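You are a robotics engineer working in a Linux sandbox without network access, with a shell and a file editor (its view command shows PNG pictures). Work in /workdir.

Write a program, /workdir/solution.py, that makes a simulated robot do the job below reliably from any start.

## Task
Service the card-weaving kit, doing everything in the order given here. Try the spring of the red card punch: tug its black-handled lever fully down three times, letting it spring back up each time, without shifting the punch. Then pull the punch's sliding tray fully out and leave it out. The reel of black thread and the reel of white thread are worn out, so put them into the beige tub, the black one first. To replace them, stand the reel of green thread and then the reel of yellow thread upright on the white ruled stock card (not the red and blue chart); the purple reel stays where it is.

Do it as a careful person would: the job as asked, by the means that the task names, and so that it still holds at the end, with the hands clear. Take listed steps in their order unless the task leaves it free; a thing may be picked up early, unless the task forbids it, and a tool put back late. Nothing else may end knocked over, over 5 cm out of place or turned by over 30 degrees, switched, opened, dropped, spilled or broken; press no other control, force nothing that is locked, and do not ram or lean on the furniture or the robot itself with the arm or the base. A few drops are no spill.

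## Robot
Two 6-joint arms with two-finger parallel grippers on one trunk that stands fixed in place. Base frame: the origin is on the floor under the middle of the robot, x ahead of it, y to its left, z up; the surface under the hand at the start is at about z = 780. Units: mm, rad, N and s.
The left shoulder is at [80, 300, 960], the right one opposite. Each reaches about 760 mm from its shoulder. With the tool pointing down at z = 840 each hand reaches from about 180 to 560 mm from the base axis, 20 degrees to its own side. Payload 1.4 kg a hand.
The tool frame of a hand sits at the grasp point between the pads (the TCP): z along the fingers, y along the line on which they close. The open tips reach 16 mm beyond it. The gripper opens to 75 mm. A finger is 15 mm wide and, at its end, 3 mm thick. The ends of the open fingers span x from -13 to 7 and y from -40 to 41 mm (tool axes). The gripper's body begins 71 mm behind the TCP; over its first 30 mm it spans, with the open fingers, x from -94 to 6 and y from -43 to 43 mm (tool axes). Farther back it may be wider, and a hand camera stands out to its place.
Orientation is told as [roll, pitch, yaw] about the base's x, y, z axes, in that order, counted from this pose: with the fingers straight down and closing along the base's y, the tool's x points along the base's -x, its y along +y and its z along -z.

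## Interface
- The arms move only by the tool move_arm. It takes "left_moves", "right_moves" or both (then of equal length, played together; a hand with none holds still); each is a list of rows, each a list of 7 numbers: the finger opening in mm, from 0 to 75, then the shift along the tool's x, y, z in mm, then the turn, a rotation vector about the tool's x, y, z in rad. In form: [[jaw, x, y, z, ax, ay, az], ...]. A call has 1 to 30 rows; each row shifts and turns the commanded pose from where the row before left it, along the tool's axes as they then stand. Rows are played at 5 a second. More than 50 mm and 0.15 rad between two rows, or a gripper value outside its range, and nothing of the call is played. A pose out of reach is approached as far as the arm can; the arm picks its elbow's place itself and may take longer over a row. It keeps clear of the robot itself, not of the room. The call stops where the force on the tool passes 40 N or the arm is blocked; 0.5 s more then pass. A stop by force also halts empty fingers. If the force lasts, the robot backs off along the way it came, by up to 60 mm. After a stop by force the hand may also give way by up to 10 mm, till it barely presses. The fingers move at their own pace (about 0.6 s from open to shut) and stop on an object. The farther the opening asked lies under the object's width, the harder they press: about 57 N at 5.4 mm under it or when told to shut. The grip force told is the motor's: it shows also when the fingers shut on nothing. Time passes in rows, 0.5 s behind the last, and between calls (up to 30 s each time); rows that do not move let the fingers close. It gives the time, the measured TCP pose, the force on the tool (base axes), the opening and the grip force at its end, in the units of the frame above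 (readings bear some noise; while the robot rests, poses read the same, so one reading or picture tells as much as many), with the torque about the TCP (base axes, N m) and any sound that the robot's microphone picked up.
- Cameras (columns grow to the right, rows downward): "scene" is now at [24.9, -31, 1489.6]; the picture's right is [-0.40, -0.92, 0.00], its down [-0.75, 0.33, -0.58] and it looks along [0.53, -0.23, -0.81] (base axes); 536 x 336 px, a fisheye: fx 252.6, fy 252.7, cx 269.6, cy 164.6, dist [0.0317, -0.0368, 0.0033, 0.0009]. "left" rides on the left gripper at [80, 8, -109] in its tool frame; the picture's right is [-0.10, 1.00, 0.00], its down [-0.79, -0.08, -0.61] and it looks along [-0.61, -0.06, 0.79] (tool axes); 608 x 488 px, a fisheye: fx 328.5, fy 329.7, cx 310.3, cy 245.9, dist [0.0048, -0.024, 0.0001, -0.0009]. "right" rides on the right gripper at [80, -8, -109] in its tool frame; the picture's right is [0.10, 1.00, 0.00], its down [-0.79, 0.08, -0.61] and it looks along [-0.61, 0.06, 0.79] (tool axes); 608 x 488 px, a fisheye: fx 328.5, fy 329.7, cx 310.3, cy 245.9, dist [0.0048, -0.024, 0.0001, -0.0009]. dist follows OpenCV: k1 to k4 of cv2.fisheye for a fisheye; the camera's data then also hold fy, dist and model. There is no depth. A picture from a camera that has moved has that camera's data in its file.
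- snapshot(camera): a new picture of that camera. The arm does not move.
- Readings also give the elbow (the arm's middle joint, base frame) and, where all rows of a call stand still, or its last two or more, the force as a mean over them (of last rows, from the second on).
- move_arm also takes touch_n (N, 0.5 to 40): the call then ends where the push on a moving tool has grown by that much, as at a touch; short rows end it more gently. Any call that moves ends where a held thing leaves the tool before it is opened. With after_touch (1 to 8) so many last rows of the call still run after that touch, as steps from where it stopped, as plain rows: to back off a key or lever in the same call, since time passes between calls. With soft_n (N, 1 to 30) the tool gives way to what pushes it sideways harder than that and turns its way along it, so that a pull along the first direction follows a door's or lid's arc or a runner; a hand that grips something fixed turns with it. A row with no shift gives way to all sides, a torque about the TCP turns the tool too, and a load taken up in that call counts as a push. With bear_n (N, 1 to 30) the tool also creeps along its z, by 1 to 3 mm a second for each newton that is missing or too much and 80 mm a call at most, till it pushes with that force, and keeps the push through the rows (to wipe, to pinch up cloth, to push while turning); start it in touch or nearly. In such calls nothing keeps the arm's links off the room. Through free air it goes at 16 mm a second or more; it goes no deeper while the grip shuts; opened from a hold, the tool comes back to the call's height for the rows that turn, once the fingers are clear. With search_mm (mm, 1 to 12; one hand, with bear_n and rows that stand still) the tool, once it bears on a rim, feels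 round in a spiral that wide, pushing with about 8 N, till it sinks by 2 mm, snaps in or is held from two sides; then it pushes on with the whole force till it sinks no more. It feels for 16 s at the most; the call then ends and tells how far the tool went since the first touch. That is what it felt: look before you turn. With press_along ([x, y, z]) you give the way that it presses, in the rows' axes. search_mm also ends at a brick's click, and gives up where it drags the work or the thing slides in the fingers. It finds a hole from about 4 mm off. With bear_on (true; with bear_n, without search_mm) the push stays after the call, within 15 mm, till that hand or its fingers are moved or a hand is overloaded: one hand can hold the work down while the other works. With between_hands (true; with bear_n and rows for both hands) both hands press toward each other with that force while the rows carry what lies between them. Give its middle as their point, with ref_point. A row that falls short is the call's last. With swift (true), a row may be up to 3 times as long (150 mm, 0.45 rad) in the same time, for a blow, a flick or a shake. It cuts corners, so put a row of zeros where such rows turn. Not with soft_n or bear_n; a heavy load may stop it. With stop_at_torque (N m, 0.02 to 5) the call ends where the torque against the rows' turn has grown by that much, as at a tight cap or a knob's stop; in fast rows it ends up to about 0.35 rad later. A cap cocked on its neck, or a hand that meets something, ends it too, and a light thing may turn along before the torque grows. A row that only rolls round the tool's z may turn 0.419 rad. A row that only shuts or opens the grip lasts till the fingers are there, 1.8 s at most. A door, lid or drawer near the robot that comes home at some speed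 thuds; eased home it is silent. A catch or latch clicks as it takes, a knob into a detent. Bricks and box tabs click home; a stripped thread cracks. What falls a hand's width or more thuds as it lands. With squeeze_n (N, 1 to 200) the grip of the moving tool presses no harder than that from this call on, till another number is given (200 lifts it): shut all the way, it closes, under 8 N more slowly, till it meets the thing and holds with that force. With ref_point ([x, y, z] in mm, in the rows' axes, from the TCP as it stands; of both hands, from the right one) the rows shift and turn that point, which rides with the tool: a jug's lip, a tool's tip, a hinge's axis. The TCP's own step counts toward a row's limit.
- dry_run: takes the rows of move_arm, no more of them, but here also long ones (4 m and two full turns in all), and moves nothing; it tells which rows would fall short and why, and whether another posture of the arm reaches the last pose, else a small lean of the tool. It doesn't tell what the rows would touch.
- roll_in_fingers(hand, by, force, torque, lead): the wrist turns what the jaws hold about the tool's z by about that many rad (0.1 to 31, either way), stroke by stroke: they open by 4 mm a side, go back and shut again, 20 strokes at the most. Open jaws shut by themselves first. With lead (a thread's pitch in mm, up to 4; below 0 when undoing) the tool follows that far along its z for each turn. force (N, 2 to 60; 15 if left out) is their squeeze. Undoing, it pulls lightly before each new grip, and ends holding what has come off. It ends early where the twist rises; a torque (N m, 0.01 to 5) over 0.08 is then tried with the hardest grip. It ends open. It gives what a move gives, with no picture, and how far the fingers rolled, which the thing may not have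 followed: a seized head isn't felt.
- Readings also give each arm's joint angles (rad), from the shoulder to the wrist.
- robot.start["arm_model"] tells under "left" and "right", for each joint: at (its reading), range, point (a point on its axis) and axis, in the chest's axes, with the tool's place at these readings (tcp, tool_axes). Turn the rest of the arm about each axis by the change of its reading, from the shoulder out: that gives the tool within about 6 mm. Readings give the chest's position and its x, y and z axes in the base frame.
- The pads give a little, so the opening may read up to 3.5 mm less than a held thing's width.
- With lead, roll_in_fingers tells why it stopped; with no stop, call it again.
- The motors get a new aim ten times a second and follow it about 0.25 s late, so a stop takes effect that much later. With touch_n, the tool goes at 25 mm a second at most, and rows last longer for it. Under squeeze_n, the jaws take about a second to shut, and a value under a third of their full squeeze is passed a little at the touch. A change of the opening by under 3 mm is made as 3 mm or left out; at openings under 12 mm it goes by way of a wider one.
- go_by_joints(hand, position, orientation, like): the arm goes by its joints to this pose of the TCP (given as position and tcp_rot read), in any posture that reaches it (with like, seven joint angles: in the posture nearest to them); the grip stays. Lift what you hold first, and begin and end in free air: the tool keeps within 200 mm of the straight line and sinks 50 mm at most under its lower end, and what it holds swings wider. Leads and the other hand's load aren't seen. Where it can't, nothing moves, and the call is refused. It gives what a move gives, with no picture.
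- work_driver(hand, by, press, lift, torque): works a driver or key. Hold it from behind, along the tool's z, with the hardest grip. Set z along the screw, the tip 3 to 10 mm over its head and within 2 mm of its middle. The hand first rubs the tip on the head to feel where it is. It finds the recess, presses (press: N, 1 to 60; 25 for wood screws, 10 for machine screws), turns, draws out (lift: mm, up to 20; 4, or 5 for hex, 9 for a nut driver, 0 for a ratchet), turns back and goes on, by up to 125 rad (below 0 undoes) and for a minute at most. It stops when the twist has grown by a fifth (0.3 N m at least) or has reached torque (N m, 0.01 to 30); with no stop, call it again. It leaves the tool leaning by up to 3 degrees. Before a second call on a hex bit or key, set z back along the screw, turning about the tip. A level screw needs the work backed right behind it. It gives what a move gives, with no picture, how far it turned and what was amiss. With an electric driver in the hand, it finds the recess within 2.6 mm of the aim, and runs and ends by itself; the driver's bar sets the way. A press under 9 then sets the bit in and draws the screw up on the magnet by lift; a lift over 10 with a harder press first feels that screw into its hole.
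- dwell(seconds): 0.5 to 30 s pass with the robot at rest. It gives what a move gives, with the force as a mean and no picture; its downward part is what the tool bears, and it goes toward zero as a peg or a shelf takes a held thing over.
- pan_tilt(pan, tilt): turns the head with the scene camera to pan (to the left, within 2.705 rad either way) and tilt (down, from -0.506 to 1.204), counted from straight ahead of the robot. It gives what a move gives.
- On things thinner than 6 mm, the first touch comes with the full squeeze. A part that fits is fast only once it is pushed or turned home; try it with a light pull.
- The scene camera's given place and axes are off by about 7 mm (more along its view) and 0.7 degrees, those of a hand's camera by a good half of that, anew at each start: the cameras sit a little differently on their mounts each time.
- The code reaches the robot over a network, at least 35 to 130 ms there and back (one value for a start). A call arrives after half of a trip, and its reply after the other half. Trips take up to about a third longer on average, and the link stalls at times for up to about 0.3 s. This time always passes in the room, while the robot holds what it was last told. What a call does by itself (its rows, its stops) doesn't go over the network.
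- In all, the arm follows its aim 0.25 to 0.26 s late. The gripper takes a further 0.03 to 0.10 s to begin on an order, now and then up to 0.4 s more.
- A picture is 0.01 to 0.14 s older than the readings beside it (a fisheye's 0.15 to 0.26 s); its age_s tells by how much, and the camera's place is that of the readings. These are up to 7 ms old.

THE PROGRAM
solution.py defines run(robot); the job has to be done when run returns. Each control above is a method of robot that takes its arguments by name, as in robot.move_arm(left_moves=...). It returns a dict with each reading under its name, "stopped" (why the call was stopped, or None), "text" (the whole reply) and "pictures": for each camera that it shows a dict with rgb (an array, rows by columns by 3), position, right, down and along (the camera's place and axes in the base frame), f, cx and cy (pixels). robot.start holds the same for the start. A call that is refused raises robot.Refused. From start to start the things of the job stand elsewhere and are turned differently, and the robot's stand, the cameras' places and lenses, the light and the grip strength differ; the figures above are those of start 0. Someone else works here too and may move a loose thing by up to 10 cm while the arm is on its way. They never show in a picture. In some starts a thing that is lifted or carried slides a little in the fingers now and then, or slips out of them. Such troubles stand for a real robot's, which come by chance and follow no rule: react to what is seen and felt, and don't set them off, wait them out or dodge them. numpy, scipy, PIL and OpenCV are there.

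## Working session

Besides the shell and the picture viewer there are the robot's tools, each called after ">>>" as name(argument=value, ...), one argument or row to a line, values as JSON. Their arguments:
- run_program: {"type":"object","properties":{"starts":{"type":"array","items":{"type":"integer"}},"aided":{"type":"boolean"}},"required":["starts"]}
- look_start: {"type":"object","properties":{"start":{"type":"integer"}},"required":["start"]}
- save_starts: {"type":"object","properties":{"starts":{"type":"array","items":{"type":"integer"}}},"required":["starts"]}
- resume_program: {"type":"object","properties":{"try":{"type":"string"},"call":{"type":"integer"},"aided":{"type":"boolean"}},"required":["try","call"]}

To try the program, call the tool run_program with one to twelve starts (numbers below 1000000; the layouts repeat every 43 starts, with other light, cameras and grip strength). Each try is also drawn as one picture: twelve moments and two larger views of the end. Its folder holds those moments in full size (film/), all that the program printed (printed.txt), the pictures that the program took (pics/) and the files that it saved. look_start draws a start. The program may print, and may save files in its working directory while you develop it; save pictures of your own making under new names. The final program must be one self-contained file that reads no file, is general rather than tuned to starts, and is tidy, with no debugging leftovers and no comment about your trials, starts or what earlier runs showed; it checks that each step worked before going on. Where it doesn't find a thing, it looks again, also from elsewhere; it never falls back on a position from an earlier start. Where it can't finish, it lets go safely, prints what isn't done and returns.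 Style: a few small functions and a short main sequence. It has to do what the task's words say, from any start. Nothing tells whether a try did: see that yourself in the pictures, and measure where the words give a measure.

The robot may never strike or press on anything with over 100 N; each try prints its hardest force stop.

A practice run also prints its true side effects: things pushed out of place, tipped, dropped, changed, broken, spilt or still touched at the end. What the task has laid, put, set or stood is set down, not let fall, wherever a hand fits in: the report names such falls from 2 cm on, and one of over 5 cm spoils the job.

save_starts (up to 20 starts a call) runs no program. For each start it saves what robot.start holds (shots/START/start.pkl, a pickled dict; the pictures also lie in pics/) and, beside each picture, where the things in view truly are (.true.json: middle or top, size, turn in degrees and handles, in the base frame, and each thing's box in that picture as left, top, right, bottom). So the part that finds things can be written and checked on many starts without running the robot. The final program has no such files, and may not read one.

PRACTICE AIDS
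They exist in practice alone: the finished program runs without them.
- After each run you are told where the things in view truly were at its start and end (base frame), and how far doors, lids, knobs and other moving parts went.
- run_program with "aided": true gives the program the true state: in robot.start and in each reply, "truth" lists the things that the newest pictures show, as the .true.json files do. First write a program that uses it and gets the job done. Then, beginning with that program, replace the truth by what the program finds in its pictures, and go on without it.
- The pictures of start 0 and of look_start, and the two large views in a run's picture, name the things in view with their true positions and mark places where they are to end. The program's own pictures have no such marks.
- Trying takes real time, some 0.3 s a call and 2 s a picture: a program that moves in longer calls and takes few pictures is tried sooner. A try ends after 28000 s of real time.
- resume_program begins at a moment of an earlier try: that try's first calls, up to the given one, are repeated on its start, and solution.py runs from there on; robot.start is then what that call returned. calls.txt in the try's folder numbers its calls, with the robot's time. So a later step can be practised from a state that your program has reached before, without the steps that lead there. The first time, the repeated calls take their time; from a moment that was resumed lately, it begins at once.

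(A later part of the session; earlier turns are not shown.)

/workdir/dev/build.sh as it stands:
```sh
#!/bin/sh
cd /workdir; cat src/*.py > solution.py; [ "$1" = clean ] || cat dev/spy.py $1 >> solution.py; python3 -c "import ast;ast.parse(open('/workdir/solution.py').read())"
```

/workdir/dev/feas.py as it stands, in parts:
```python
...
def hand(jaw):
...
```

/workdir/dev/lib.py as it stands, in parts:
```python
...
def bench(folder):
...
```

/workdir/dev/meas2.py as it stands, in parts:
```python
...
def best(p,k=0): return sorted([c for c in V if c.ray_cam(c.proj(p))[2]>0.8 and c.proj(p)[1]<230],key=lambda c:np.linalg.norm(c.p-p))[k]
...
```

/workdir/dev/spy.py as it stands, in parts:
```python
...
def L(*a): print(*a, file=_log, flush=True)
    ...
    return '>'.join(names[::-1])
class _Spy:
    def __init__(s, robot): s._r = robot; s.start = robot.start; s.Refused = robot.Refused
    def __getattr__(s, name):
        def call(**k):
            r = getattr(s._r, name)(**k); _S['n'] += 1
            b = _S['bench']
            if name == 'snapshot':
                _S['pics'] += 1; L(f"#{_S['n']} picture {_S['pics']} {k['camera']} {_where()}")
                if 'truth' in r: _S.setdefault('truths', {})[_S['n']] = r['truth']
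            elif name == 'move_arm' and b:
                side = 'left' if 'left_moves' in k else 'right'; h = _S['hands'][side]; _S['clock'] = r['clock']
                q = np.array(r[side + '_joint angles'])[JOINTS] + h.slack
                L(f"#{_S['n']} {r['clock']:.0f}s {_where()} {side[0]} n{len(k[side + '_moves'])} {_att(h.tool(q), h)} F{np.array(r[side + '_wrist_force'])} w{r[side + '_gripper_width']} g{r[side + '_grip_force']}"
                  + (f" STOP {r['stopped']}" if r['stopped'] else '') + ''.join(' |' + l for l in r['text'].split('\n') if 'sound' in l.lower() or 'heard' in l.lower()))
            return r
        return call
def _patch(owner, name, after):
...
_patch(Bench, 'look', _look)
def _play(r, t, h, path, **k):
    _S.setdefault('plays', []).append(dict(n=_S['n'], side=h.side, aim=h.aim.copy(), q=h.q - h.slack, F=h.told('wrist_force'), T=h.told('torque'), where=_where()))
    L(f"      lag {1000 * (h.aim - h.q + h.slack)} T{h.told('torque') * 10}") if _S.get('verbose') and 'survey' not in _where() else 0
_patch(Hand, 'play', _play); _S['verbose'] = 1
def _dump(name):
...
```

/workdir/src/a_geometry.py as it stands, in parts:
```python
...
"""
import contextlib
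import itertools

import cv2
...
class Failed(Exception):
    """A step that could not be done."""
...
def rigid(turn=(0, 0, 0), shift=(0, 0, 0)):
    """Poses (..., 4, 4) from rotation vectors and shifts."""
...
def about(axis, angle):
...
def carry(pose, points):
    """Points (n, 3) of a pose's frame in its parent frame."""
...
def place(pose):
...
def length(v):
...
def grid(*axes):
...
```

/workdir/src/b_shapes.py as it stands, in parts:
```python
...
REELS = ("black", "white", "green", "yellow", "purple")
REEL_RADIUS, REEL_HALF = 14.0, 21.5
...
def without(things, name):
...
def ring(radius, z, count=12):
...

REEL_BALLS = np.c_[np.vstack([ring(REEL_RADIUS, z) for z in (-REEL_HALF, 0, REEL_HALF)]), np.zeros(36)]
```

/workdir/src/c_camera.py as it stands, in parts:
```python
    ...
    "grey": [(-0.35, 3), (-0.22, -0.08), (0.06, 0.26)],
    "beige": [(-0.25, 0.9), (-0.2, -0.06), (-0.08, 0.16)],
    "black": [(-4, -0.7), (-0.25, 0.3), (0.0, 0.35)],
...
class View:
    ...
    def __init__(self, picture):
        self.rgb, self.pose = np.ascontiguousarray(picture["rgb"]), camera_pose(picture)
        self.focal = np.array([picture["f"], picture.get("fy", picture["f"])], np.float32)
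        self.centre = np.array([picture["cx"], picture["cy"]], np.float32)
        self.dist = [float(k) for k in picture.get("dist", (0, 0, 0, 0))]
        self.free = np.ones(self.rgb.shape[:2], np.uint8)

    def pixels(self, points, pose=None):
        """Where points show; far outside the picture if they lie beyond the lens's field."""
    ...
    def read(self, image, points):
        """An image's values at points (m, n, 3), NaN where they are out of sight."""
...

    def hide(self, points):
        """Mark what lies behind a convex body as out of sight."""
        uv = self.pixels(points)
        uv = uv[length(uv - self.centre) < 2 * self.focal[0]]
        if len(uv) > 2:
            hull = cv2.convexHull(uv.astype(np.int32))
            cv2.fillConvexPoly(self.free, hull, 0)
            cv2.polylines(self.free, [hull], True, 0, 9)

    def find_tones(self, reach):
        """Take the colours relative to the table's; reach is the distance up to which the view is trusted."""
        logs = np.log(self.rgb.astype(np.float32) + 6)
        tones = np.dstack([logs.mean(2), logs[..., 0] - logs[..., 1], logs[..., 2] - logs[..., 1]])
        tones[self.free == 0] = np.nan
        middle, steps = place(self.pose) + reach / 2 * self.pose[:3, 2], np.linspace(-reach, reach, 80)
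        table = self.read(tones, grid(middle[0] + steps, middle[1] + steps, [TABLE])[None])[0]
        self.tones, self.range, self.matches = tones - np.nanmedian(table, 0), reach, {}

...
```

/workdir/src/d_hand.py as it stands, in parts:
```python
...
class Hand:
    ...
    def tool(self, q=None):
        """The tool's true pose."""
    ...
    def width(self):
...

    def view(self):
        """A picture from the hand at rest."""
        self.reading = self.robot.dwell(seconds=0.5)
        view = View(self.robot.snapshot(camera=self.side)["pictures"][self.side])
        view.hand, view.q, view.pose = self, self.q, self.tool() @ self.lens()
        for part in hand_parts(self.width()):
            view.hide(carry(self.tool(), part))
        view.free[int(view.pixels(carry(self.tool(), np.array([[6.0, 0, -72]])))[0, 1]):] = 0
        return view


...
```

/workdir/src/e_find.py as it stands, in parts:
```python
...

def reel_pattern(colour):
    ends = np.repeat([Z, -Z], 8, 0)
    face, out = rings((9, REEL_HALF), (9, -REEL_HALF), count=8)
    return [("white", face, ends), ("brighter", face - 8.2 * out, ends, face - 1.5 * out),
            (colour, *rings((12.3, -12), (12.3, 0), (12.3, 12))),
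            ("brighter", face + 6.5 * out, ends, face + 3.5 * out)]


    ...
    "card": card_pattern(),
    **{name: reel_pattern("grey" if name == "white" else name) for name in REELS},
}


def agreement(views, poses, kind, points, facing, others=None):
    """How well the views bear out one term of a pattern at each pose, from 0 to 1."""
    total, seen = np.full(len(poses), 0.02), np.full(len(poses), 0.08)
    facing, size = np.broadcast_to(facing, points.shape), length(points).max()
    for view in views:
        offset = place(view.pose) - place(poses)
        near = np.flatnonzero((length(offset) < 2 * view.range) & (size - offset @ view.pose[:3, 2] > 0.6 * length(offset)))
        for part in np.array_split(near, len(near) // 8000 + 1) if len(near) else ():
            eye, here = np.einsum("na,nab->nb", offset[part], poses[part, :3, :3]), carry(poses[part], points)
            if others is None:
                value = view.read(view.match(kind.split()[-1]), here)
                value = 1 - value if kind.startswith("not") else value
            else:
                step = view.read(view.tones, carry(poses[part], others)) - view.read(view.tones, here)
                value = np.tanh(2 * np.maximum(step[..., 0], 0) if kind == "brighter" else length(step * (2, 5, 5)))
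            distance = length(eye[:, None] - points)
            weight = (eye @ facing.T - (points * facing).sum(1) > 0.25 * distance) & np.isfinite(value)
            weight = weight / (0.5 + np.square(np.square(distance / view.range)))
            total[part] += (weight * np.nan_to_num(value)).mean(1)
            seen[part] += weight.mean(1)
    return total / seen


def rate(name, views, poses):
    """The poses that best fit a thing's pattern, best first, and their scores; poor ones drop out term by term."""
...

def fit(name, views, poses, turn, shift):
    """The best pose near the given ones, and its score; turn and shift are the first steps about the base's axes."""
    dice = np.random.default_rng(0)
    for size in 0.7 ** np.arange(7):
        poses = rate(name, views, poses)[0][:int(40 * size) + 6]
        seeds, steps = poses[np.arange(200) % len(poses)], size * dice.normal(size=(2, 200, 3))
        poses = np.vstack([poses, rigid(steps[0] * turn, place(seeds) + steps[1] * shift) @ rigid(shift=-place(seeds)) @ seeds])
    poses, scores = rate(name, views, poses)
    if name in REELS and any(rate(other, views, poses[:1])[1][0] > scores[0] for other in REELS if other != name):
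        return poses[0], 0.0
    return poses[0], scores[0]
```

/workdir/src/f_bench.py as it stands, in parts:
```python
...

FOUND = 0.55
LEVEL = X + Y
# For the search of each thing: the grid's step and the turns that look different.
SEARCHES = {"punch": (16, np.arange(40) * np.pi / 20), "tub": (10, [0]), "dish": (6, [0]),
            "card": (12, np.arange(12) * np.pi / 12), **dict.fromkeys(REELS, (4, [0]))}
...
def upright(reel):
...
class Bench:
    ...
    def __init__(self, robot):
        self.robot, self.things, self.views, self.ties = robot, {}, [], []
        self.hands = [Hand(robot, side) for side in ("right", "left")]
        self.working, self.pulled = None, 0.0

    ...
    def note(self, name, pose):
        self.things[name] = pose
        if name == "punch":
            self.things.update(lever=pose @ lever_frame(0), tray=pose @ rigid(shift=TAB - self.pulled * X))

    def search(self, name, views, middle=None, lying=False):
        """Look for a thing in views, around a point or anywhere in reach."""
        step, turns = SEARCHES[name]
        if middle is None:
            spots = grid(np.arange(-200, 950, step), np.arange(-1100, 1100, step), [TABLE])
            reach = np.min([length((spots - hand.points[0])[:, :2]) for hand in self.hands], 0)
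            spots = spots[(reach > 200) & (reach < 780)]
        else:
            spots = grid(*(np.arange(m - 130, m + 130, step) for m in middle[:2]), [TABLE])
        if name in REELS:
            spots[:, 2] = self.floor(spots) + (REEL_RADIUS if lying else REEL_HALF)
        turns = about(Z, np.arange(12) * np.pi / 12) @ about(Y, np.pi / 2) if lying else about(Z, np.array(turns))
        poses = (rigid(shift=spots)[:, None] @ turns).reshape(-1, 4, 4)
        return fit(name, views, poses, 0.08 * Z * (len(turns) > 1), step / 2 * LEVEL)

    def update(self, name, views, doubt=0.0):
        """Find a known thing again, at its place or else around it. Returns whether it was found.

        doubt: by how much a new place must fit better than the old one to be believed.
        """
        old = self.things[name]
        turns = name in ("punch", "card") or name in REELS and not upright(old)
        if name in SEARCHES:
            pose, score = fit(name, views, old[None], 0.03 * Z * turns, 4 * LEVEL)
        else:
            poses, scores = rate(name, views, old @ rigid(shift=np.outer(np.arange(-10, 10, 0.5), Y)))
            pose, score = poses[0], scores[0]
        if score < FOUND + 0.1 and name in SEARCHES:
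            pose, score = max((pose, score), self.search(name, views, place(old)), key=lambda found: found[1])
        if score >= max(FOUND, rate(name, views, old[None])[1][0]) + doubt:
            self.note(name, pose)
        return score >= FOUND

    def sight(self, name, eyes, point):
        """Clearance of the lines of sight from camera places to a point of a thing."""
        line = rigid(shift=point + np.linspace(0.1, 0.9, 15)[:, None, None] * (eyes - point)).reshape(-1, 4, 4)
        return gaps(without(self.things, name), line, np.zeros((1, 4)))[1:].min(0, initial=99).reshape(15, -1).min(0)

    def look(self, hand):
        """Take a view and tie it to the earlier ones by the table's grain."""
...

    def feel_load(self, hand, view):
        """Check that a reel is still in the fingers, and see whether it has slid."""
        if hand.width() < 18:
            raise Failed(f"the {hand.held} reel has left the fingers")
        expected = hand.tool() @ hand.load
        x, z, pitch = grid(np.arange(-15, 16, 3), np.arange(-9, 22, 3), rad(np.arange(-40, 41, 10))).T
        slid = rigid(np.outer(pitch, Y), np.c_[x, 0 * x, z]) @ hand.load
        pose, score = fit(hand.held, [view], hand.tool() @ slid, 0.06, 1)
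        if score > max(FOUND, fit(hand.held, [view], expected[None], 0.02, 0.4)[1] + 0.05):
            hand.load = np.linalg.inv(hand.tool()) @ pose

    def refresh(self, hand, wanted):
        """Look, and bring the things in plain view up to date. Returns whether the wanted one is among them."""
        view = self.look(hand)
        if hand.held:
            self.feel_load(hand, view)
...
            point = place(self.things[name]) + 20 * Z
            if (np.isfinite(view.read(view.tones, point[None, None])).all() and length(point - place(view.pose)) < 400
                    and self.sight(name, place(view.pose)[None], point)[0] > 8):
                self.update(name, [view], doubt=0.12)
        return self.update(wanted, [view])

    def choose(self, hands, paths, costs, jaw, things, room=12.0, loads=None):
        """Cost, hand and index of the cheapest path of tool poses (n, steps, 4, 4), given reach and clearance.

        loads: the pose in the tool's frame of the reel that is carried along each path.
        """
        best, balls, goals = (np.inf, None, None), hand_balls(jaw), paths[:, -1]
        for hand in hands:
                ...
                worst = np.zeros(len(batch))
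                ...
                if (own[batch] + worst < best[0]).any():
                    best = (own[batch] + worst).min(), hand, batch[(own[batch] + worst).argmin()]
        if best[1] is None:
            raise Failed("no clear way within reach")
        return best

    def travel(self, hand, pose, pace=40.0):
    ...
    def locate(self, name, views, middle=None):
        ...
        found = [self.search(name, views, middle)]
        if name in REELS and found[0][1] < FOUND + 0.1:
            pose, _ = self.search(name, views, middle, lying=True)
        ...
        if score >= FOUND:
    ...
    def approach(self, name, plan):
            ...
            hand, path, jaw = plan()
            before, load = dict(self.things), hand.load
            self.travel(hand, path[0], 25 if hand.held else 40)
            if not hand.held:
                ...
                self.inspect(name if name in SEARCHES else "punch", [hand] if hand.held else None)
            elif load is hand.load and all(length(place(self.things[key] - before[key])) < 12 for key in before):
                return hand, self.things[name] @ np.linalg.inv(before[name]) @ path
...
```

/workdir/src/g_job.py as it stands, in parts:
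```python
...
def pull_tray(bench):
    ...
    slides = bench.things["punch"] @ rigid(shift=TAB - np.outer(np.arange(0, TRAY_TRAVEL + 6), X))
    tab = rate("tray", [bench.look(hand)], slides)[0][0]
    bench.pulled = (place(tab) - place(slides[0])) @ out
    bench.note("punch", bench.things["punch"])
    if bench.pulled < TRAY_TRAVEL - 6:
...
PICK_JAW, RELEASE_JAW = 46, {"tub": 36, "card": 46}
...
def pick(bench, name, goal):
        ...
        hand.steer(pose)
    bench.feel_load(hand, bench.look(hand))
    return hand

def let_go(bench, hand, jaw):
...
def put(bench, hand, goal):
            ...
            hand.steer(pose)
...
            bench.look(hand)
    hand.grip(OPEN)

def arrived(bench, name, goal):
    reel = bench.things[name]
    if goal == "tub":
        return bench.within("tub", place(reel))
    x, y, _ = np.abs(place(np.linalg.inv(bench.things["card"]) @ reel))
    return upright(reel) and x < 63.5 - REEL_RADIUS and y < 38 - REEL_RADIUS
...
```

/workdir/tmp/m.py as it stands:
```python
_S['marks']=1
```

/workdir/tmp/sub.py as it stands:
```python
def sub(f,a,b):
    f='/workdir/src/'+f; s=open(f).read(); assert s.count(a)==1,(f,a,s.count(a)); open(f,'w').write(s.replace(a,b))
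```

```bash
cd /workdir; python3 - <<'EOF'
exec(open('/workdir/tmp/sub.py').read())
sub('a_geometry.py','import contextlib\n','import contextlib\nimport copy\n')
sub('b_shapes.py','''np.zeros(36)]
''','''np.zeros(36)]


def staves(foot, rim, height):
    """The wall of a round vessel, as flat pieces."""
    edges = np.stack([ring(foot, 0, 16), ring(rim, height, 16)], 1)
    return list(np.concatenate([edges, np.roll(edges, 1, 0)], 1))


# The corners of the convex pieces with which things block the view.
PIECES = {"tub": staves(50, 62, 95), "dish": staves(33, 47.5, 33), "punch": [grid([0, 150], [-54, 54], [0, 60])],
          **dict.fromkeys(REELS, [REEL_BALLS[:, :3]])}
''')
s=open('src/c_camera.py').read(); i=s.index('    def hide'); j=s.index('    def find_tones')
s=s[:i]+'''    def paint(self, image, points, value, margin):
        """Fill the outline of a convex body in an image."""
        uv = self.pixels(points)
        uv = uv[length(uv - self.centre) < 2 * self.focal[0]]
        if len(uv) > 2:
            hull = cv2.convexHull(np.round(uv).astype(np.int32))
            cv2.fillConvexPoly(image, hull, value)
            cv2.polylines(image, [hull], True, value, 2 * margin + 1)

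    def behind(self, things):
        """A copy of the view that knows how far one can see past the given things."""
        view = copy.copy(self)
        view.depth = np.full(self.free.shape, 1e4, np.float32)
        pieces = [carry(pose, piece) for name, pose in things.items() for piece in PIECES.get(name, ())]
        depths = [length(piece.mean(0) - place(self.pose)) for piece in pieces]
        for index in np.argsort(depths)[::-1]:
            self.paint(view.depth, pieces[index], depths[index] + 5, 1)
        return view

'''+s[j:]
s=s.replace("self.free = np.ones(self.rgb.shape[:2], np.uint8)","self.free, self.depth = np.ones(self.rgb.shape[:2], np.uint8), None")
s=s.replace('''    "beige":''','''    "pale": [(-0.1, 3), (-0.22, 0.02), (-0.04, 0.26)],
    "beige":''')
open('src/c_camera.py','w').write(s)
sub('d_hand.py','view.hide(carry(self.tool(), part))','view.paint(view.free, carry(self.tool(), part), 0, 4)')
sub('e_find.py','''            weight = weight / (0.5''','''            if view.depth is not None:
                weight &= distance < view.read(view.depth, here)
            weight = weight / (0.5''')
sub('e_find.py','''def reel_pattern(colour):''','''def reel_pattern(colour, flange="white"):''')
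sub('e_find.py','''[("white", face, ends),''','''[(flange, face, ends),''')
sub('e_find.py','''for name in REELS},
''','''for name in REELS},
    **{"binned " + name: reel_pattern("pale" if name == "white" else name, "pale") for name in REELS},
''')
s=open('src/f_bench.py').read()
i=s.index('    def update'); j=s.index('    def sight')
s=s[:i]+'''    def obstacles(self, name, view):
        """A view with what the other things, and a reel in the hand, hide of a thing."""
        things = without(self.things, "punch" if name in ("lever", "tray") else name)
        if view.hand.held:
            things[view.hand.held] = view.hand.tool(view.q) @ view.hand.load
        return view.behind(things)

    def update(self, name, view, doubt=0.0):
        """Find a known thing again, at its place or else around it. Returns whether it was found.

        doubt: by how much a new place must fit better than the old one to be believed.
        """
        old, views = self.things[name], [self.obstacles(name, view)]
        turns = name in ("punch", "card") or name in REELS and not upright(old)
        if name in SEARCHES:
            pose, score = fit(name, views, old[None], 0.03 * Z * turns, 4 * LEVEL)
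        else:
            pose, score = best(name, views, old @ rigid(shift=np.outer(np.arange(-10, 10, 0.5), Y)))
        if score < SURE and name in SEARCHES:
            elsewhere = self.search(name, views, place(old))
            pose, score = elsewhere if elsewhere[1] > max(SURE, score + 0.1) else (pose, score)
        if score >= max(FOUND, best(name, views, old[None])[1]) + doubt:
            self.note(name, pose)
        return score >= FOUND

    def look_in_tub(self, name, view):
        """See where a reel that is in the tub has come to rest."""
        spots = carry(self.things["tub"], grid(*[np.arange(-39, 40, 3)] * 2, [4]))
        spots = rigid(shift=spots[length((spots - place(self.things["tub"]))[:, :2]) < 39])
        views, found = [self.obstacles(name, view)], []
        for turns, height in ((np.eye(4)[None], REEL_HALF), (LYING, REEL_RADIUS)):
            poses = (spots[:, None] @ rigid(shift=height * Z) @ turns).reshape(-1, 4, 4)
            found.append(fit("binned " + name, views, poses, 0.08 * Z, 1.5 * LEVEL))
        pose, score = max(found, key=lambda each: each[1])
        if score >= FOUND:
            self.note(name, pose)
        return score >= FOUND

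'''+s[j:]
i=s.index('    def feel_load'); j=s.index('    def choose')
s=s[:i]+'''    def refresh(self, hand, wanted):
        """Look, and bring the things in plain view up to date. Returns whether the wanted one is among them."""
        view = self.look(hand)
        hand.check_load()
        found = self.update(wanted, view)
        for name in [name for name in SEARCHES if name in self.things and name != wanted]:
            point = place(self.things[name]) + 20 * Z
            if name in self.binned:
                if wanted == "tub":
                    self.look_in_tub(name, view)
            elif (np.isfinite(view.read(view.tones, point[None, None])).all() and length(point - place(view.pose)) < 400
                    and self.sight(name, place(view.pose)[None], point)[0] > 8):
                self.update(name, view, doubt=0.1)
        return found

'''+s[j:]
s=s.replace('FOUND = 0.55\nLEVEL = X + Y\n','FOUND, SURE = 0.55, 0.65  # scores of a fit\nLEVEL = X + Y\nLYING = about(Z, np.arange(12) * np.pi / 12) @ about(Y, np.pi / 2)\n')
s=s.replace('turns = about(Z, np.arange(12) * np.pi / 12) @ about(Y, np.pi / 2) if lying else','turns = LYING if lying else')
s=s.replace('self.working, self.pulled = None, 0.0','self.working, self.pulled, self.binned = None, 0.0, []')
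s=s.replace('''        self.things[name] = pose
        if name == "punch":''','''        for reel in self.binned if name == "tub" else ():
            self.things[reel] = pose @ np.linalg.inv(self.things[name]) @ self.things[reel]
        self.things[name] = pose
        if name == "punch":''')
s=s.replace('found[0][1] < FOUND + 0.1','found[0][1] < SURE')
s=s.replace('''            before, load = dict(self.things), hand.load
''','''            before = dict(self.things)
''').replace('''elif load is hand.load and all(length(place(self.things[key] - before[key])) < 12 for key in before):''','''elif all(length(place(self.things[key] - before[key])) < 8 for key in before):''')
s=s.replace('best, balls, goals = (np.inf','least, balls, goals = (np.inf').replace('best[0]','least[0]').replace('best = (own','least = (own').replace('if best[1] is None','if least[1] is None').replace('        return best\n','        return least\n')
open('src/f_bench.py','w').write(s)
sub('e_find.py','''def fit(name''','''def best(name, views, poses):
    poses, scores = rate(name, views, poses)
    return poses[0], scores[0]


def fit(name''')
sub('e_find.py','''    poses, scores = rate(name, views, poses)
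    if name in REELS and any(rate(other, views, poses[:1])[1][0] > scores[0] for other in REELS if other != name):
        return poses[0], 0.0
    return poses[0], scores[0]''','''    pose, score = best(name, views, poses)
    mistaken = name in REELS and any(best(other, views, pose[None])[1] > score + 0.01 for other in REELS)
    return pose, 0.0 if mistaken else score''')
sub('d_hand.py','''    def view(self):''','''    def check_load(self):
        if self.held and self.width() < 18:
            raise Failed(f"the {self.held} reel has left the fingers")

    def view(self):''')
sub('g_job.py','''    bench.feel_load(hand, bench.look(hand))
''','''    bench.look(hand)
    hand.check_load()
''')
sub('g_job.py','''    if hand.width() < 18:
        raise Failed(f"the {name} reel has left the fingers")
    let_go(bench, hand, RELEASE_JAW[goal])
''','''    hand.check_load()
    let_go(bench, hand, RELEASE_JAW[goal])
    if goal == "tub":
        bench.binned.append(name)
''')
sub('g_job.py','''        if goal == "tub" and abs(pose[2, 3] - path[-3][2, 3]) < 1:
            bench.look(hand)
''','''    if goal == "tub":
        bench.refresh(hand, goal)
''')
sub('g_job.py','''rate("tray", [bench.look(hand)], slides)[0][0]''','''best("tray", [bench.look(hand)], slides)[0]''')
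s=open('dev/spy.py').read()
s=s.replace("""if 'sound' in l.lower() or 'heard' in l.lower()))
""","""if 'sound' in l.lower() or 'heard' in l.lower()) + _truth(r, h, q))
                if 'truth' in r: _S.setdefault('truths', {})[_S['n']] = r['truth']
""").replace("class _Spy:","""def _truth(r, h, q):
    out = ''
    for t in r.get('truth', ()):
        old = _S.setdefault('seen', {}).setdefault(t['name'], t['centre'])
        if t['name'] in ('waste tub', 'bead dish', 'card punch', 'pasteboard stock card') and length(np.subtract(old, t['centre'])) > 1.5:
            out += f" MOVED {t['name']} {np.subtract(t['centre'], old)}"; _S['seen'][t['name']] = t['centre']
    reels = [t for t in r.get('truth', ()) if t['name'] == 'thread spool']
    if h.held and reels:
        est = h.tool(q) @ h.load; t = min(reels, key=lambda t: length(t['centre'] - place(est) + _S.get('gauge', 0)))
        if _S.get('heldname') != (h.held, id(h.load)): _S['heldname'] = (h.held, id(h.load)); _S['gauge'] = (place(est) - t['centre']) * (1, 1, 0)
        out += f" in hand {(t['centre'] + _S['gauge'] - place(est)) @ h.tool(q)[:3, :3]} tilt {t.get('tilt')}/{np.degrees(np.arccos(min(1, abs(est[2, 2])))):.0f} foot {t['foot_top_z'][0]:.0f}"
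    return out
class _Spy:""").replace("_S['verbose'] = 1","_S['verbose'] = 0")
s=s.replace("def _play(r,","""_patch(Bench, 'update', lambda r, t, b, name, *a, **k: L(f"   update {name} {r}") if name in ('lever', 'tray') else 0)
def _play(r,""")
open('dev/spy.py','w').write(s)
EOF
dev/build.sh tmp/m.py; grep -n "hide\|feel_load" src/*.py
```

```text
src/f_bench.py:69:        """A view with what the other things, and a reel in the hand, hide of a thing."""
```

>>> run_program(
  starts=[1,2,3,4,5,7],
  aided=true,
)

```text
start 1: the program ran to its end; ended at 692 s after 386 calls; force stops 0; side effects: none; picture: runs/021_start1/film.png
truly, at the start (base frame, mm): card punch lever middle [617.0, 210.0, 932.0], turned to -0.0 degrees (shut 0.0, open 36.0); card punch tray middle [609.0, 210.0, 801.0], slid to 0.0 (shut 0.0, open 120.0); thread spool middle [540.0, -4.0, 805.0], turned -90.0 degrees; waste tub middle [533.0, -165.0, 828.0], turned 112.0 degrees; thread spool middle [540.0, -36.0, 805.0], turned -90.0 degrees; thread spool middle [343.0, -11.0, 801.0], turned 29.0 degrees; pasteboard stock card middle [400.0, -10.0, 780.0], turned -90.0 degrees; thread spool middle [356.0, -104.0, 801.0], turned 165.0 degrees; thread spool middle [430.0, -320.0, 801.0], turned -90.0 degrees; sponge middle [550.0, 450.0, 796.0]; card punch middle [580.0, 210.0, 827.0], turned -90.0 degrees; card punch ram middle [679.0, 210.0, 839.0], slid to -0.0 (shut 0.0, open 10.0); ink pad middle [420.0, 600.0, 788.0], turned -90.0 degrees; bead dish middle [540.0, -20.0, 796.0], turned -90.0 degrees; bead box lid middle [721.0, -327.0, 805.0], turned to -0.0 degrees (shut 0.0, open 170.0); red bead box middle [721.0, -330.0, 792.0], turned -91.0 degrees
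truly, at the end (base frame, mm): card punch lever middle [617.0, 210.0, 932.0], turned to -0.0 degrees (shut 0.0, open 36.0); card punch tray middle [489.0, 210.0, 801.0], slid to 120.0 (shut 0.0, open 120.0); thread spool middle [540.0, -4.0, 805.0], turned -90.0 degrees; waste tub middle [533.0, -165.0, 828.0], turned 112.0 degrees; thread spool middle [540.0, -36.0, 805.0], turned -90.0 degrees; thread spool middle [343.0, -11.0, 801.0], turned 29.0 degrees; pasteboard stock card middle [400.0, -10.0, 780.0], turned -90.0 degrees; thread spool middle [356.0, -104.0, 801.0], turned 165.0 degrees; bead dish middle [540.0, -20.0, 796.0], turned -90.0 degrees; ink pad middle [420.0, 600.0, 788.0], turned -90.0 degrees; threading chart middle [683.0, -130.0, 780.0], its own corners [[627.0, -40.0, 780.0], [621.0, -215.0, 780.0], [739.0, -220.0, 780.0], [745.0, -44.0, 780.0]], 100% lying open; blue card blank middle [510.0, 210.0, 800.0], turned -90.0 degrees; sponge middle [550.0, 450.0, 796.0]; lace bobbin bag middle [729.0, 17.0, 789.0], turned -90.0 degrees; card punch middle [580.0, 210.0, 827.0], turned -90.0 degrees; card punch ram middle [679.0, 210.0, 839.0], slid to -0.0 (shut 0.0, open 10.0)
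truly, parts that move: card punch lever turns from 0 (shut) to 36 (open) degrees: -0 at the start, -0 to 29.3 on the way, -0 at the end; card punch tray slides from 0 (shut) to 120 (open) mm: 0 at the start, 0 to 120 on the way, 120 at the end; card punch ram slides from 0 (shut) to 10 (open) mm: -0 at the start, -0 to 8 on the way, -0 at the end; bead box lid turns from 0 (shut) to 170 (open) degrees: -0 at the start, -0 to -0 on the way, -0 at the end
could not get over the black
could not get over the black
could not get over the black
could not get over the black
could not get over the black
py", line 1116, in move_reel
    hand = pick(bench, name, goal)
  File "solution.py", line 1063, in pick
    hand, path = bench.approach(name, lambda: plan_pick(bench, name, goal))
                 ~~~~~~~~~~~~~~^^^^^^^^^^^^^^^^^^^^^^^^^^^^^^^^^^^^^^^^^^^^
  File "solution.py", line 894, in approach
    raise Failed(f"could not get over the {name}")
<run_path>.Failed: could not get over the black

calls 386 pictures 66 cpu 167

start 2: the program ran to its end; ended at 161 s after 100 calls; force stops 1, the hardest at 50 N; side effects: none; picture: runs/021_start2/film.png
truly, at the start (base frame, mm): card punch lever middle [717.0, 110.0, 932.0], turned to -0.0 degrees (shut 0.0, open 36.0); card punch tray middle [709.0, 110.0, 801.0], slid to 0.0 (shut 0.0, open 120.0); thread spool middle [640.0, -104.0, 805.0], turned -90.0 degrees; waste tub middle [646.0, -348.0, 828.0], turned -30.0 degrees; thread spool middle [640.0, -136.0, 805.0], turned -90.0 degrees; thread spool middle [614.0, -18.0, 801.0], turned 39.0 degrees; pasteboard stock card middle [472.0, -129.0, 780.0], turned -173.0 degrees; thread spool middle [517.0, -258.0, 801.0], turned 79.0 degrees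; thread spool middle [530.0, -420.0, 801.0], turned -90.0 degrees; ink pad middle [520.0, 500.0, 788.0], turned -90.0 degrees; sponge middle [650.0, 350.0, 796.0]; bead dish middle [640.0, -120.0, 796.0], turned -90.0 degrees; rubber stamp middle [680.0, 520.0, 819.0], turned -90.0 degrees; card punch middle [680.0, 110.0, 827.0], turned -90.0 degrees; threading chart middle [783.0, -230.0, 780.0], its own corners [[727.0, -140.0, 780.0], [721.0, -315.0, 780.0], [839.0, -320.0, 780.0], [845.0, -144.0, 780.0]], 100% lying open; green card blank middle [790.0, 425.0, 780.0], turned -95.0 degrees
truly, at the end (base frame, mm): card punch lever middle [717.0, 110.0, 932.0], turned to -0.0 degrees (shut 0.0, open 36.0); card punch tray middle [709.0, 110.0, 801.0], slid to -0.0 (shut 0.0, open 120.0); thread spool middle [640.0, -104.0, 805.0], turned -90.0 degrees; waste tub middle [646.0, -348.0, 828.0], turned -30.0 degrees; thread spool middle [640.0, -136.0, 805.0], turned -90.0 degrees; thread spool middle [614.0, -18.0, 801.0], turned 39.0 degrees; pasteboard stock card middle [472.0, -129.0, 780.0], turned -173.0 degrees; thread spool middle [517.0, -258.0, 801.0], turned 79.0 degrees; sponge middle [650.0, 350.0, 796.0]; thread spool middle [530.0, -420.0, 801.0], turned -90.0 degrees; card punch middle [680.0, 110.0, 827.0], turned -90.0 degrees; card punch ram middle [779.0, 110.0, 839.0], slid to -0.0 (shut 0.0, open 10.0); bead dish middle [640.0, -120.0, 796.0], turned -90.0 degrees; rubber stamp middle [680.0, 520.0, 819.0], turned -90.0 degrees; green card blank middle [790.0, 425.0, 780.0], turned -95.0 degrees
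truly, parts that move: card punch lever turns from 0 (shut) to 36 (open) degrees: -0 at the start, -0 to 29.3 on the way, -0 at the end; card punch tray slides from 0 (shut) to 120 (open) mm: 0 at the start, 0 to 0 on the way, -0 at the end; card punch ram slides from 0 (shut) to 10 (open) mm: -0 at the start, -0 to 8 on the way, -0 at the end; bead box lid turns from 0 (shut) to 170 (open) degrees: -0 at the start, -0 to -0 on the way, -0 at the end
the left arm stopped: stopped in row 13 (left hand): the force on the tool passed its limit at 50 N (the readings are from after the stop); the commanded pose is now the measured one
~~~~~~~~~~~~~~^^^^^^^^^^^^^^^^^^^^^^^^^^^^^^^^^^^^^^^^^^^^^^^^^^^^^^^^^^^^^
  File "solution.py", line 1196, in call
    r = getattr(s._r, name)(**k); _S['n'] += 1
           ~~~~~~~~~~~~^^
Refused: 79.8 is not a number from 0 to 75

calls 99 pictures 20 cpu 18

start 3: the program ran to its end; ended at 658 s after 398 calls; force stops 0; side effects: none; picture: runs/021_start3/film.png
truly, at the start (base frame, mm): card punch lever middle [617.0, 110.0, 932.0], turned to -0.0 degrees (shut 0.0, open 36.0); card punch tray middle [609.0, 110.0, 801.0], slid to 0.0 (shut 0.0, open 120.0); thread spool middle [540.0, -104.0, 805.0], turned -90.0 degrees; waste tub middle [588.0, -263.0, 828.0], turned -85.0 degrees; thread spool middle [540.0, -136.0, 805.0], turned -90.0 degrees; thread spool middle [342.0, -46.0, 801.0], turned 175.0 degrees; pasteboard stock card middle [378.0, -107.0, 780.0], turned -173.0 degrees; thread spool middle [487.0, -236.0, 801.0], turned 22.0 degrees; thread spool middle [430.0, -420.0, 801.0], turned -90.0 degrees; sponge middle [550.0, 350.0, 796.0]; ink pad middle [420.0, 500.0, 788.0], turned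 -90.0 degrees; bead dish middle [540.0, -120.0, 796.0], turned -90.0 degrees; rubber stamp middle [580.0, 520.0, 819.0], turned -90.0 degrees; card punch middle [580.0, 110.0, 827.0], turned -90.0 degrees; threading chart middle [683.0, -230.0, 780.0], its own corners [[627.0, -140.0, 780.0], [621.0, -315.0, 780.0], [739.0, -320.0, 780.0], [745.0, -144.0, 780.0]], 100% lying open; green card blank middle [690.0, 425.0, 780.0], turned -95.0 degrees
truly, at the end (base frame, mm): card punch lever middle [617.0, 110.0, 932.0], turned to -0.0 degrees (shut 0.0, open 36.0); card punch tray middle [489.0, 110.0, 801.0], slid to 120.0 (shut 0.0, open 120.0); thread spool middle [608.0, -246.0, 806.0], turned -177.0 degrees; waste tub middle [591.0, -262.0, 828.0], turned -89.0 degrees; thread spool middle [620.0, -274.0, 808.0], turned 158.0 degrees; thread spool middle [380.0, -163.0, 802.0], turned 155.0 degrees; pasteboard stock card middle [408.0, -157.0, 780.0], turned -169.0 degrees; thread spool middle [438.0, -150.0, 802.0], turned 43.0 degrees; thread spool middle [430.0, -420.0, 801.0], turned -90.0 degrees; ink pad middle [420.0, 500.0, 788.0], turned -90.0 degrees; sponge middle [550.0, 350.0, 796.0]; rubber stamp middle [580.0, 520.0, 819.0], turned -90.0 degrees; blue card blank middle [510.0, 110.0, 800.0], turned -90.0 degrees; bead dish middle [540.0, -120.0, 796.0], turned -90.0 degrees
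truly, parts that move: card punch lever turns from 0 (shut) to 36 (open) degrees: -0 at the start, -0 to 29.3 on the way, -0 at the end; card punch tray slides from 0 (shut) to 120 (open) mm: 0 at the start, 0 to 120 on the way, 120 at the end; card punch ram slides from 0 (shut) to 10 (open) mm: -0 at the start, -0 to 8 on the way, -0 at the end; bead box lid turns from 0 (shut) to 170 (open) degrees: -0 at the start, -0 to -0 on the way, -0 at the end
could not get over the black
calls 398 pictures 63 cpu 114

start 4: the program ran to its end; ended at 722 s after 409 calls; force stops 0; side effects: none; picture: runs/021_start4/film.png
truly, at the start (base frame, mm): card punch lever middle [585.0, -500.0, 932.0], turned to -0.0 degrees (shut 0.0, open 36.0); card punch tray middle [579.0, -494.0, 801.0], slid to 0.0 (shut 0.0, open 120.0); thread spool middle [379.0, -597.0, 805.0], turned -135.0 degrees; waste tub middle [204.0, -813.0, 828.0], turned -147.0 degrees; thread spool middle [356.0, -619.0, 805.0], turned -135.0 degrees; thread spool middle [330.0, -453.0, 801.0], turned -13.0 degrees; pasteboard stock card middle [269.0, -540.0, 780.0], turned 63.0 degrees; thread spool middle [109.0, -642.0, 801.0], turned 150.0 degrees; thread spool middle [78.0, -742.0, 801.0], turned -135.0 degrees; bead dish middle [368.0, -608.0, 796.0], turned -135.0 degrees; threading chart middle [391.0, -787.0, 780.0], its own corners [[415.0, -683.0, 780.0], [287.0, -803.0, 780.0], [367.0, -890.0, 780.0], [496.0, -770.0, 780.0]], 100% lying open; bead box lid middle [278.0, -953.0, 805.0], turned to -0.0 degrees (shut 0.0, open 170.0); red bead box middle [276.0, -955.0, 792.0], turned -136.0 degrees; lace bobbin bag middle [528.0, -716.0, 789.0], turned -135.0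 degrees; weaving card middle [438.0, -904.0, 789.0], turned -128.0 degrees; weaving card middle [439.0, -903.0, 788.0], turned -128.0 degrees
truly, at the end (base frame, mm): card punch lever middle [585.0, -500.0, 932.0], turned to -0.0 degrees (shut 0.0, open 36.0); card punch tray middle [495.0, -409.0, 801.0], slid to 120.0 (shut 0.0, open 120.0); thread spool middle [203.0, -834.0, 805.0], turned 93.0 degrees; waste tub middle [204.0, -813.0, 828.0], turned -147.0 degrees; thread spool middle [284.0, -515.0, 802.0], turned -24.0 degrees; pasteboard stock card middle [269.0, -540.0, 780.0], turned 63.0 degrees; thread spool middle [256.0, -566.0, 802.0], turned 170.0 degrees; blue card blank middle [509.0, -424.0, 800.0], turned -135.0 degrees; bead dish middle [368.0, -607.0, 796.0], turned -134.0 degrees; card punch middle [559.0, -474.0, 827.0], turned -135.0 degrees; card punch ram middle [629.0, -544.0, 839.0], slid to -0.0 (shut 0.0, open 10.0); thread spool middle [78.0, -742.0, 801.0], turned -135.0 degrees; lace bobbin bag middle [528.0, -716.0, 789.0], turned -135.0 degrees; threading chart middle [391.0, -787.0, 780.0], its own corners [[415.0, -683.0, 780.0], [287.0, -803.0, 780.0], [367.0, -890.0, 780.0], [496.0, -770.0, 780.0]], 100% lying open
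truly, parts that move: card punch lever turns from 0 (shut) to 36 (open) degrees: -0 at the start, -0 to 29.3 on the way, -0 at the end; card punch tray slides from 0 (shut) to 120 (open) mm: 0 at the start, 0 to 120 on the way, 120 at the end; bead box lid turns from 0 (shut) to 170 (open) degrees: -0 at the start, -0 to -0 on the way, -0 at the end; card punch ram slides from 0 (shut) to 10 (open) mm: -0 at the start, -0 to 8 on the way, -0 at the end
calls 409 pictures 80 cpu 135

start 5: the program ran to its end; ended at 242 s after 152 calls; force stops 0; side effects: none; picture: runs/021_start5/film.png
truly, at the start (base frame, mm): card punch lever middle [717.0, 60.0, 932.0], turned to -0.0 degrees (shut 0.0, open 36.0); card punch tray middle [709.0, 60.0, 801.0], slid to 0.0 (shut 0.0, open 120.0); thread spool middle [640.0, -154.0, 805.0], turned -90.0 degrees; waste tub middle [671.0, -307.0, 828.0], turned -77.0 degrees; thread spool middle [640.0, -186.0, 805.0], turned -90.0 degrees; thread spool middle [492.0, 10.0, 801.0], turned 34.0 degrees; pasteboard stock card middle [464.0, -180.0, 780.0], turned 67.0 degrees; thread spool middle [561.0, -181.0, 801.0], turned -124.0 degrees; ink pad middle [520.0, 450.0, 788.0], turned -90.0 degrees; thread spool middle [530.0, -470.0, 801.0], turned -90.0 degrees; sponge middle [650.0, 300.0, 796.0]; bead dish middle [640.0, -170.0, 796.0], turned -90.0 degrees; rubber stamp middle [680.0, 470.0, 819.0], turned -90.0 degrees; threading chart middle [783.0, -280.0, 780.0], its own corners [[727.0, -190.0, 780.0], [721.0, -365.0, 780.0], [839.0, -370.0, 780.0], [845.0, -194.0, 780.0]], 100% lying open; card punch middle [680.0, 60.0, 827.0], turned -90.0 degrees; green card blank middle [790.0,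 375.0, 780.0], turned -95.0 degrees
truly, at the end (base frame, mm): card punch lever middle [717.0, 60.0, 932.0], turned to -0.0 degrees (shut 0.0, open 36.0); card punch tray middle [709.0, 60.0, 801.0], slid to 0.0 (shut 0.0, open 120.0); thread spool middle [640.0, -154.0, 805.0], turned -90.0 degrees; waste tub middle [671.0, -307.0, 828.0], turned -77.0 degrees; thread spool middle [640.0, -186.0, 805.0], turned -90.0 degrees; thread spool middle [492.0, 10.0, 801.0], turned 34.0 degrees; pasteboard stock card middle [464.0, -180.0, 780.0], turned 67.0 degrees; thread spool middle [561.0, -181.0, 801.0], turned -124.0 degrees; card punch middle [680.0, 60.0, 827.0], turned -90.0 degrees; card punch ram middle [779.0, 60.0, 839.0], slid to -0.0 (shut 0.0, open 10.0); thread spool middle [530.0, -470.0, 801.0], turned -90.0 degrees; bead dish middle [640.0, -170.0, 796.0], turned -90.0 degrees; sponge middle [650.0, 300.0, 796.0]; lace bobbin bag middle [829.0, -133.0, 789.0], turned -90.0 degrees; pliers middle [892.0, 253.0, 788.0], turned 10.0 degrees; green card blank middle [790.0, 375.0, 780.0], turned -95.0 degrees
truly, parts that move: card punch lever turns from 0 (shut) to 36 (open) degrees: -0 at the start, -0 to 3.4 on the way, -0 at the end; card punch tray slides from 0 (shut) to 120 (open) mm: 0 at the start, 0 to 0 on the way, 0 at the end; bead box lid turns from 0 (shut) to 170 (open) degrees: -0 at the start, -0 to -0 on the way, -0 at the end; card punch ram slides from 0 (shut) to 10 (open) mm: -0 at the start, -0 to 0.9 on the way, -0 at the end
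the left arm stopped: stopped in row 6 (left hand): the arm was blocked; the commanded pose is now the measured one
the left arm stopped: stopped in row 6 (left hand): the arm was blocked; the commanded pose is now the measured one
the left arm stopped: stopped in row 6 (left hand): the arm was blocked; the commanded pose is now the measured one
the left arm stopped: stopped in row 6 (left hand): the arm was blocked; the commanded pose is now the measured one
the left arm stopped: stopped in row 6 (left hand): the arm was blocked; the commanded pose is now the measured one
er
    t = time.process_time(); r = old(*a, **k); after(r, time.process_time() - t, *a, **k); return r
                                 ~~~^^^^^^^^^
  File "solution.py", line 403, in play
    raise Failed(f"the {self.side} arm stopped: {self.reading['stopped']}")
<run_path>.Failed: the left arm stopped: stopped in row 6 (left hand): the arm was blocked; the commanded pose is now the measured one

calls 152 pictures 23 cpu 21

start 7: the program ran to its end; ended at 533 s after 324 calls; force stops 0; side effects: none; picture: runs/021_start7/film.png
truly, at the start (base frame, mm): card punch lever middle [667.0, 110.0, 932.0], turned to -0.0 degrees (shut 0.0, open 36.0); card punch tray middle [659.0, 110.0, 801.0], slid to 0.0 (shut 0.0, open 120.0); thread spool middle [590.0, -104.0, 805.0], turned -90.0 degrees; waste tub middle [614.0, -379.0, 828.0], turned 73.0 degrees; thread spool middle [590.0, -136.0, 805.0], turned -90.0 degrees; thread spool middle [583.0, -9.0, 801.0], turned 60.0 degrees; pasteboard stock card middle [443.0, -124.0, 780.0], turned 42.0 degrees; thread spool middle [390.0, -274.0, 801.0], turned 94.0 degrees; thread spool middle [480.0, -420.0, 801.0],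 turned -90.0 degrees; sponge middle [600.0, 350.0, 796.0]; ink pad middle [470.0, 500.0, 788.0], turned -90.0 degrees; bead dish middle [590.0, -120.0, 796.0], turned -90.0 degrees; rubber stamp middle [630.0, 520.0, 819.0], turned -90.0 degrees; card punch middle [630.0, 110.0, 827.0], turned -90.0 degrees; threading chart middle [733.0, -230.0, 780.0], its own corners [[677.0, -140.0, 780.0], [671.0, -315.0, 780.0], [789.0, -320.0, 780.0], [795.0, -144.0, 780.0]], 100% lying open; green card blank middle [740.0, 425.0, 780.0], turned -95.0 degrees
truly, at the end (base frame, mm): card punch lever middle [667.0, 110.0, 932.0], turned to -0.0 degrees (shut 0.0, open 36.0); card punch tray middle [539.0, 110.0, 801.0], slid to 120.0 (shut 0.0, open 120.0); thread spool middle [647.0, -373.0, 805.0], turned -168.0 degrees; waste tub middle [614.0, -379.0, 828.0], turned 73.0 degrees; thread spool middle [599.0, -381.0, 805.0], turned -170.0 degrees; thread spool middle [429.0, -139.0, 802.0], turned 50.0 degrees; pasteboard stock card middle [443.0, -124.0, 780.0], turned 42.0 degrees; thread spool middle [465.0, -103.0, 802.0], turned 114.0 degrees; thread spool middle [480.0, -420.0, 801.0], turned -90.0 degrees; ink pad middle [470.0, 500.0, 788.0], turned -90.0 degrees; sponge middle [600.0, 350.0, 796.0]; rubber stamp middle [630.0, 520.0, 819.0], turned -90.0 degrees; blue card blank middle [560.0, 110.0, 800.0], turned -90.0 degrees
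truly, parts that move: card punch lever turns from 0 (shut) to 36 (open) degrees: -0 at the start, -0 to 29.3 on the way, -0 at the end; card punch tray slides from 0 (shut) to 120 (open) mm: 0 at the start, 0 to 120 on the way, 120 at the end; card punch ram slides from 0 (shut) to 10 (open) mm: -0 at the start, -0 to 8 on the way, -0 at the end; bead box lid turns from 0 (shut) to 170 (open) degrees: -0 at the start, -0 to -0 on the way, -0 at the end
calls 324 pictures 45 cpu 57
```

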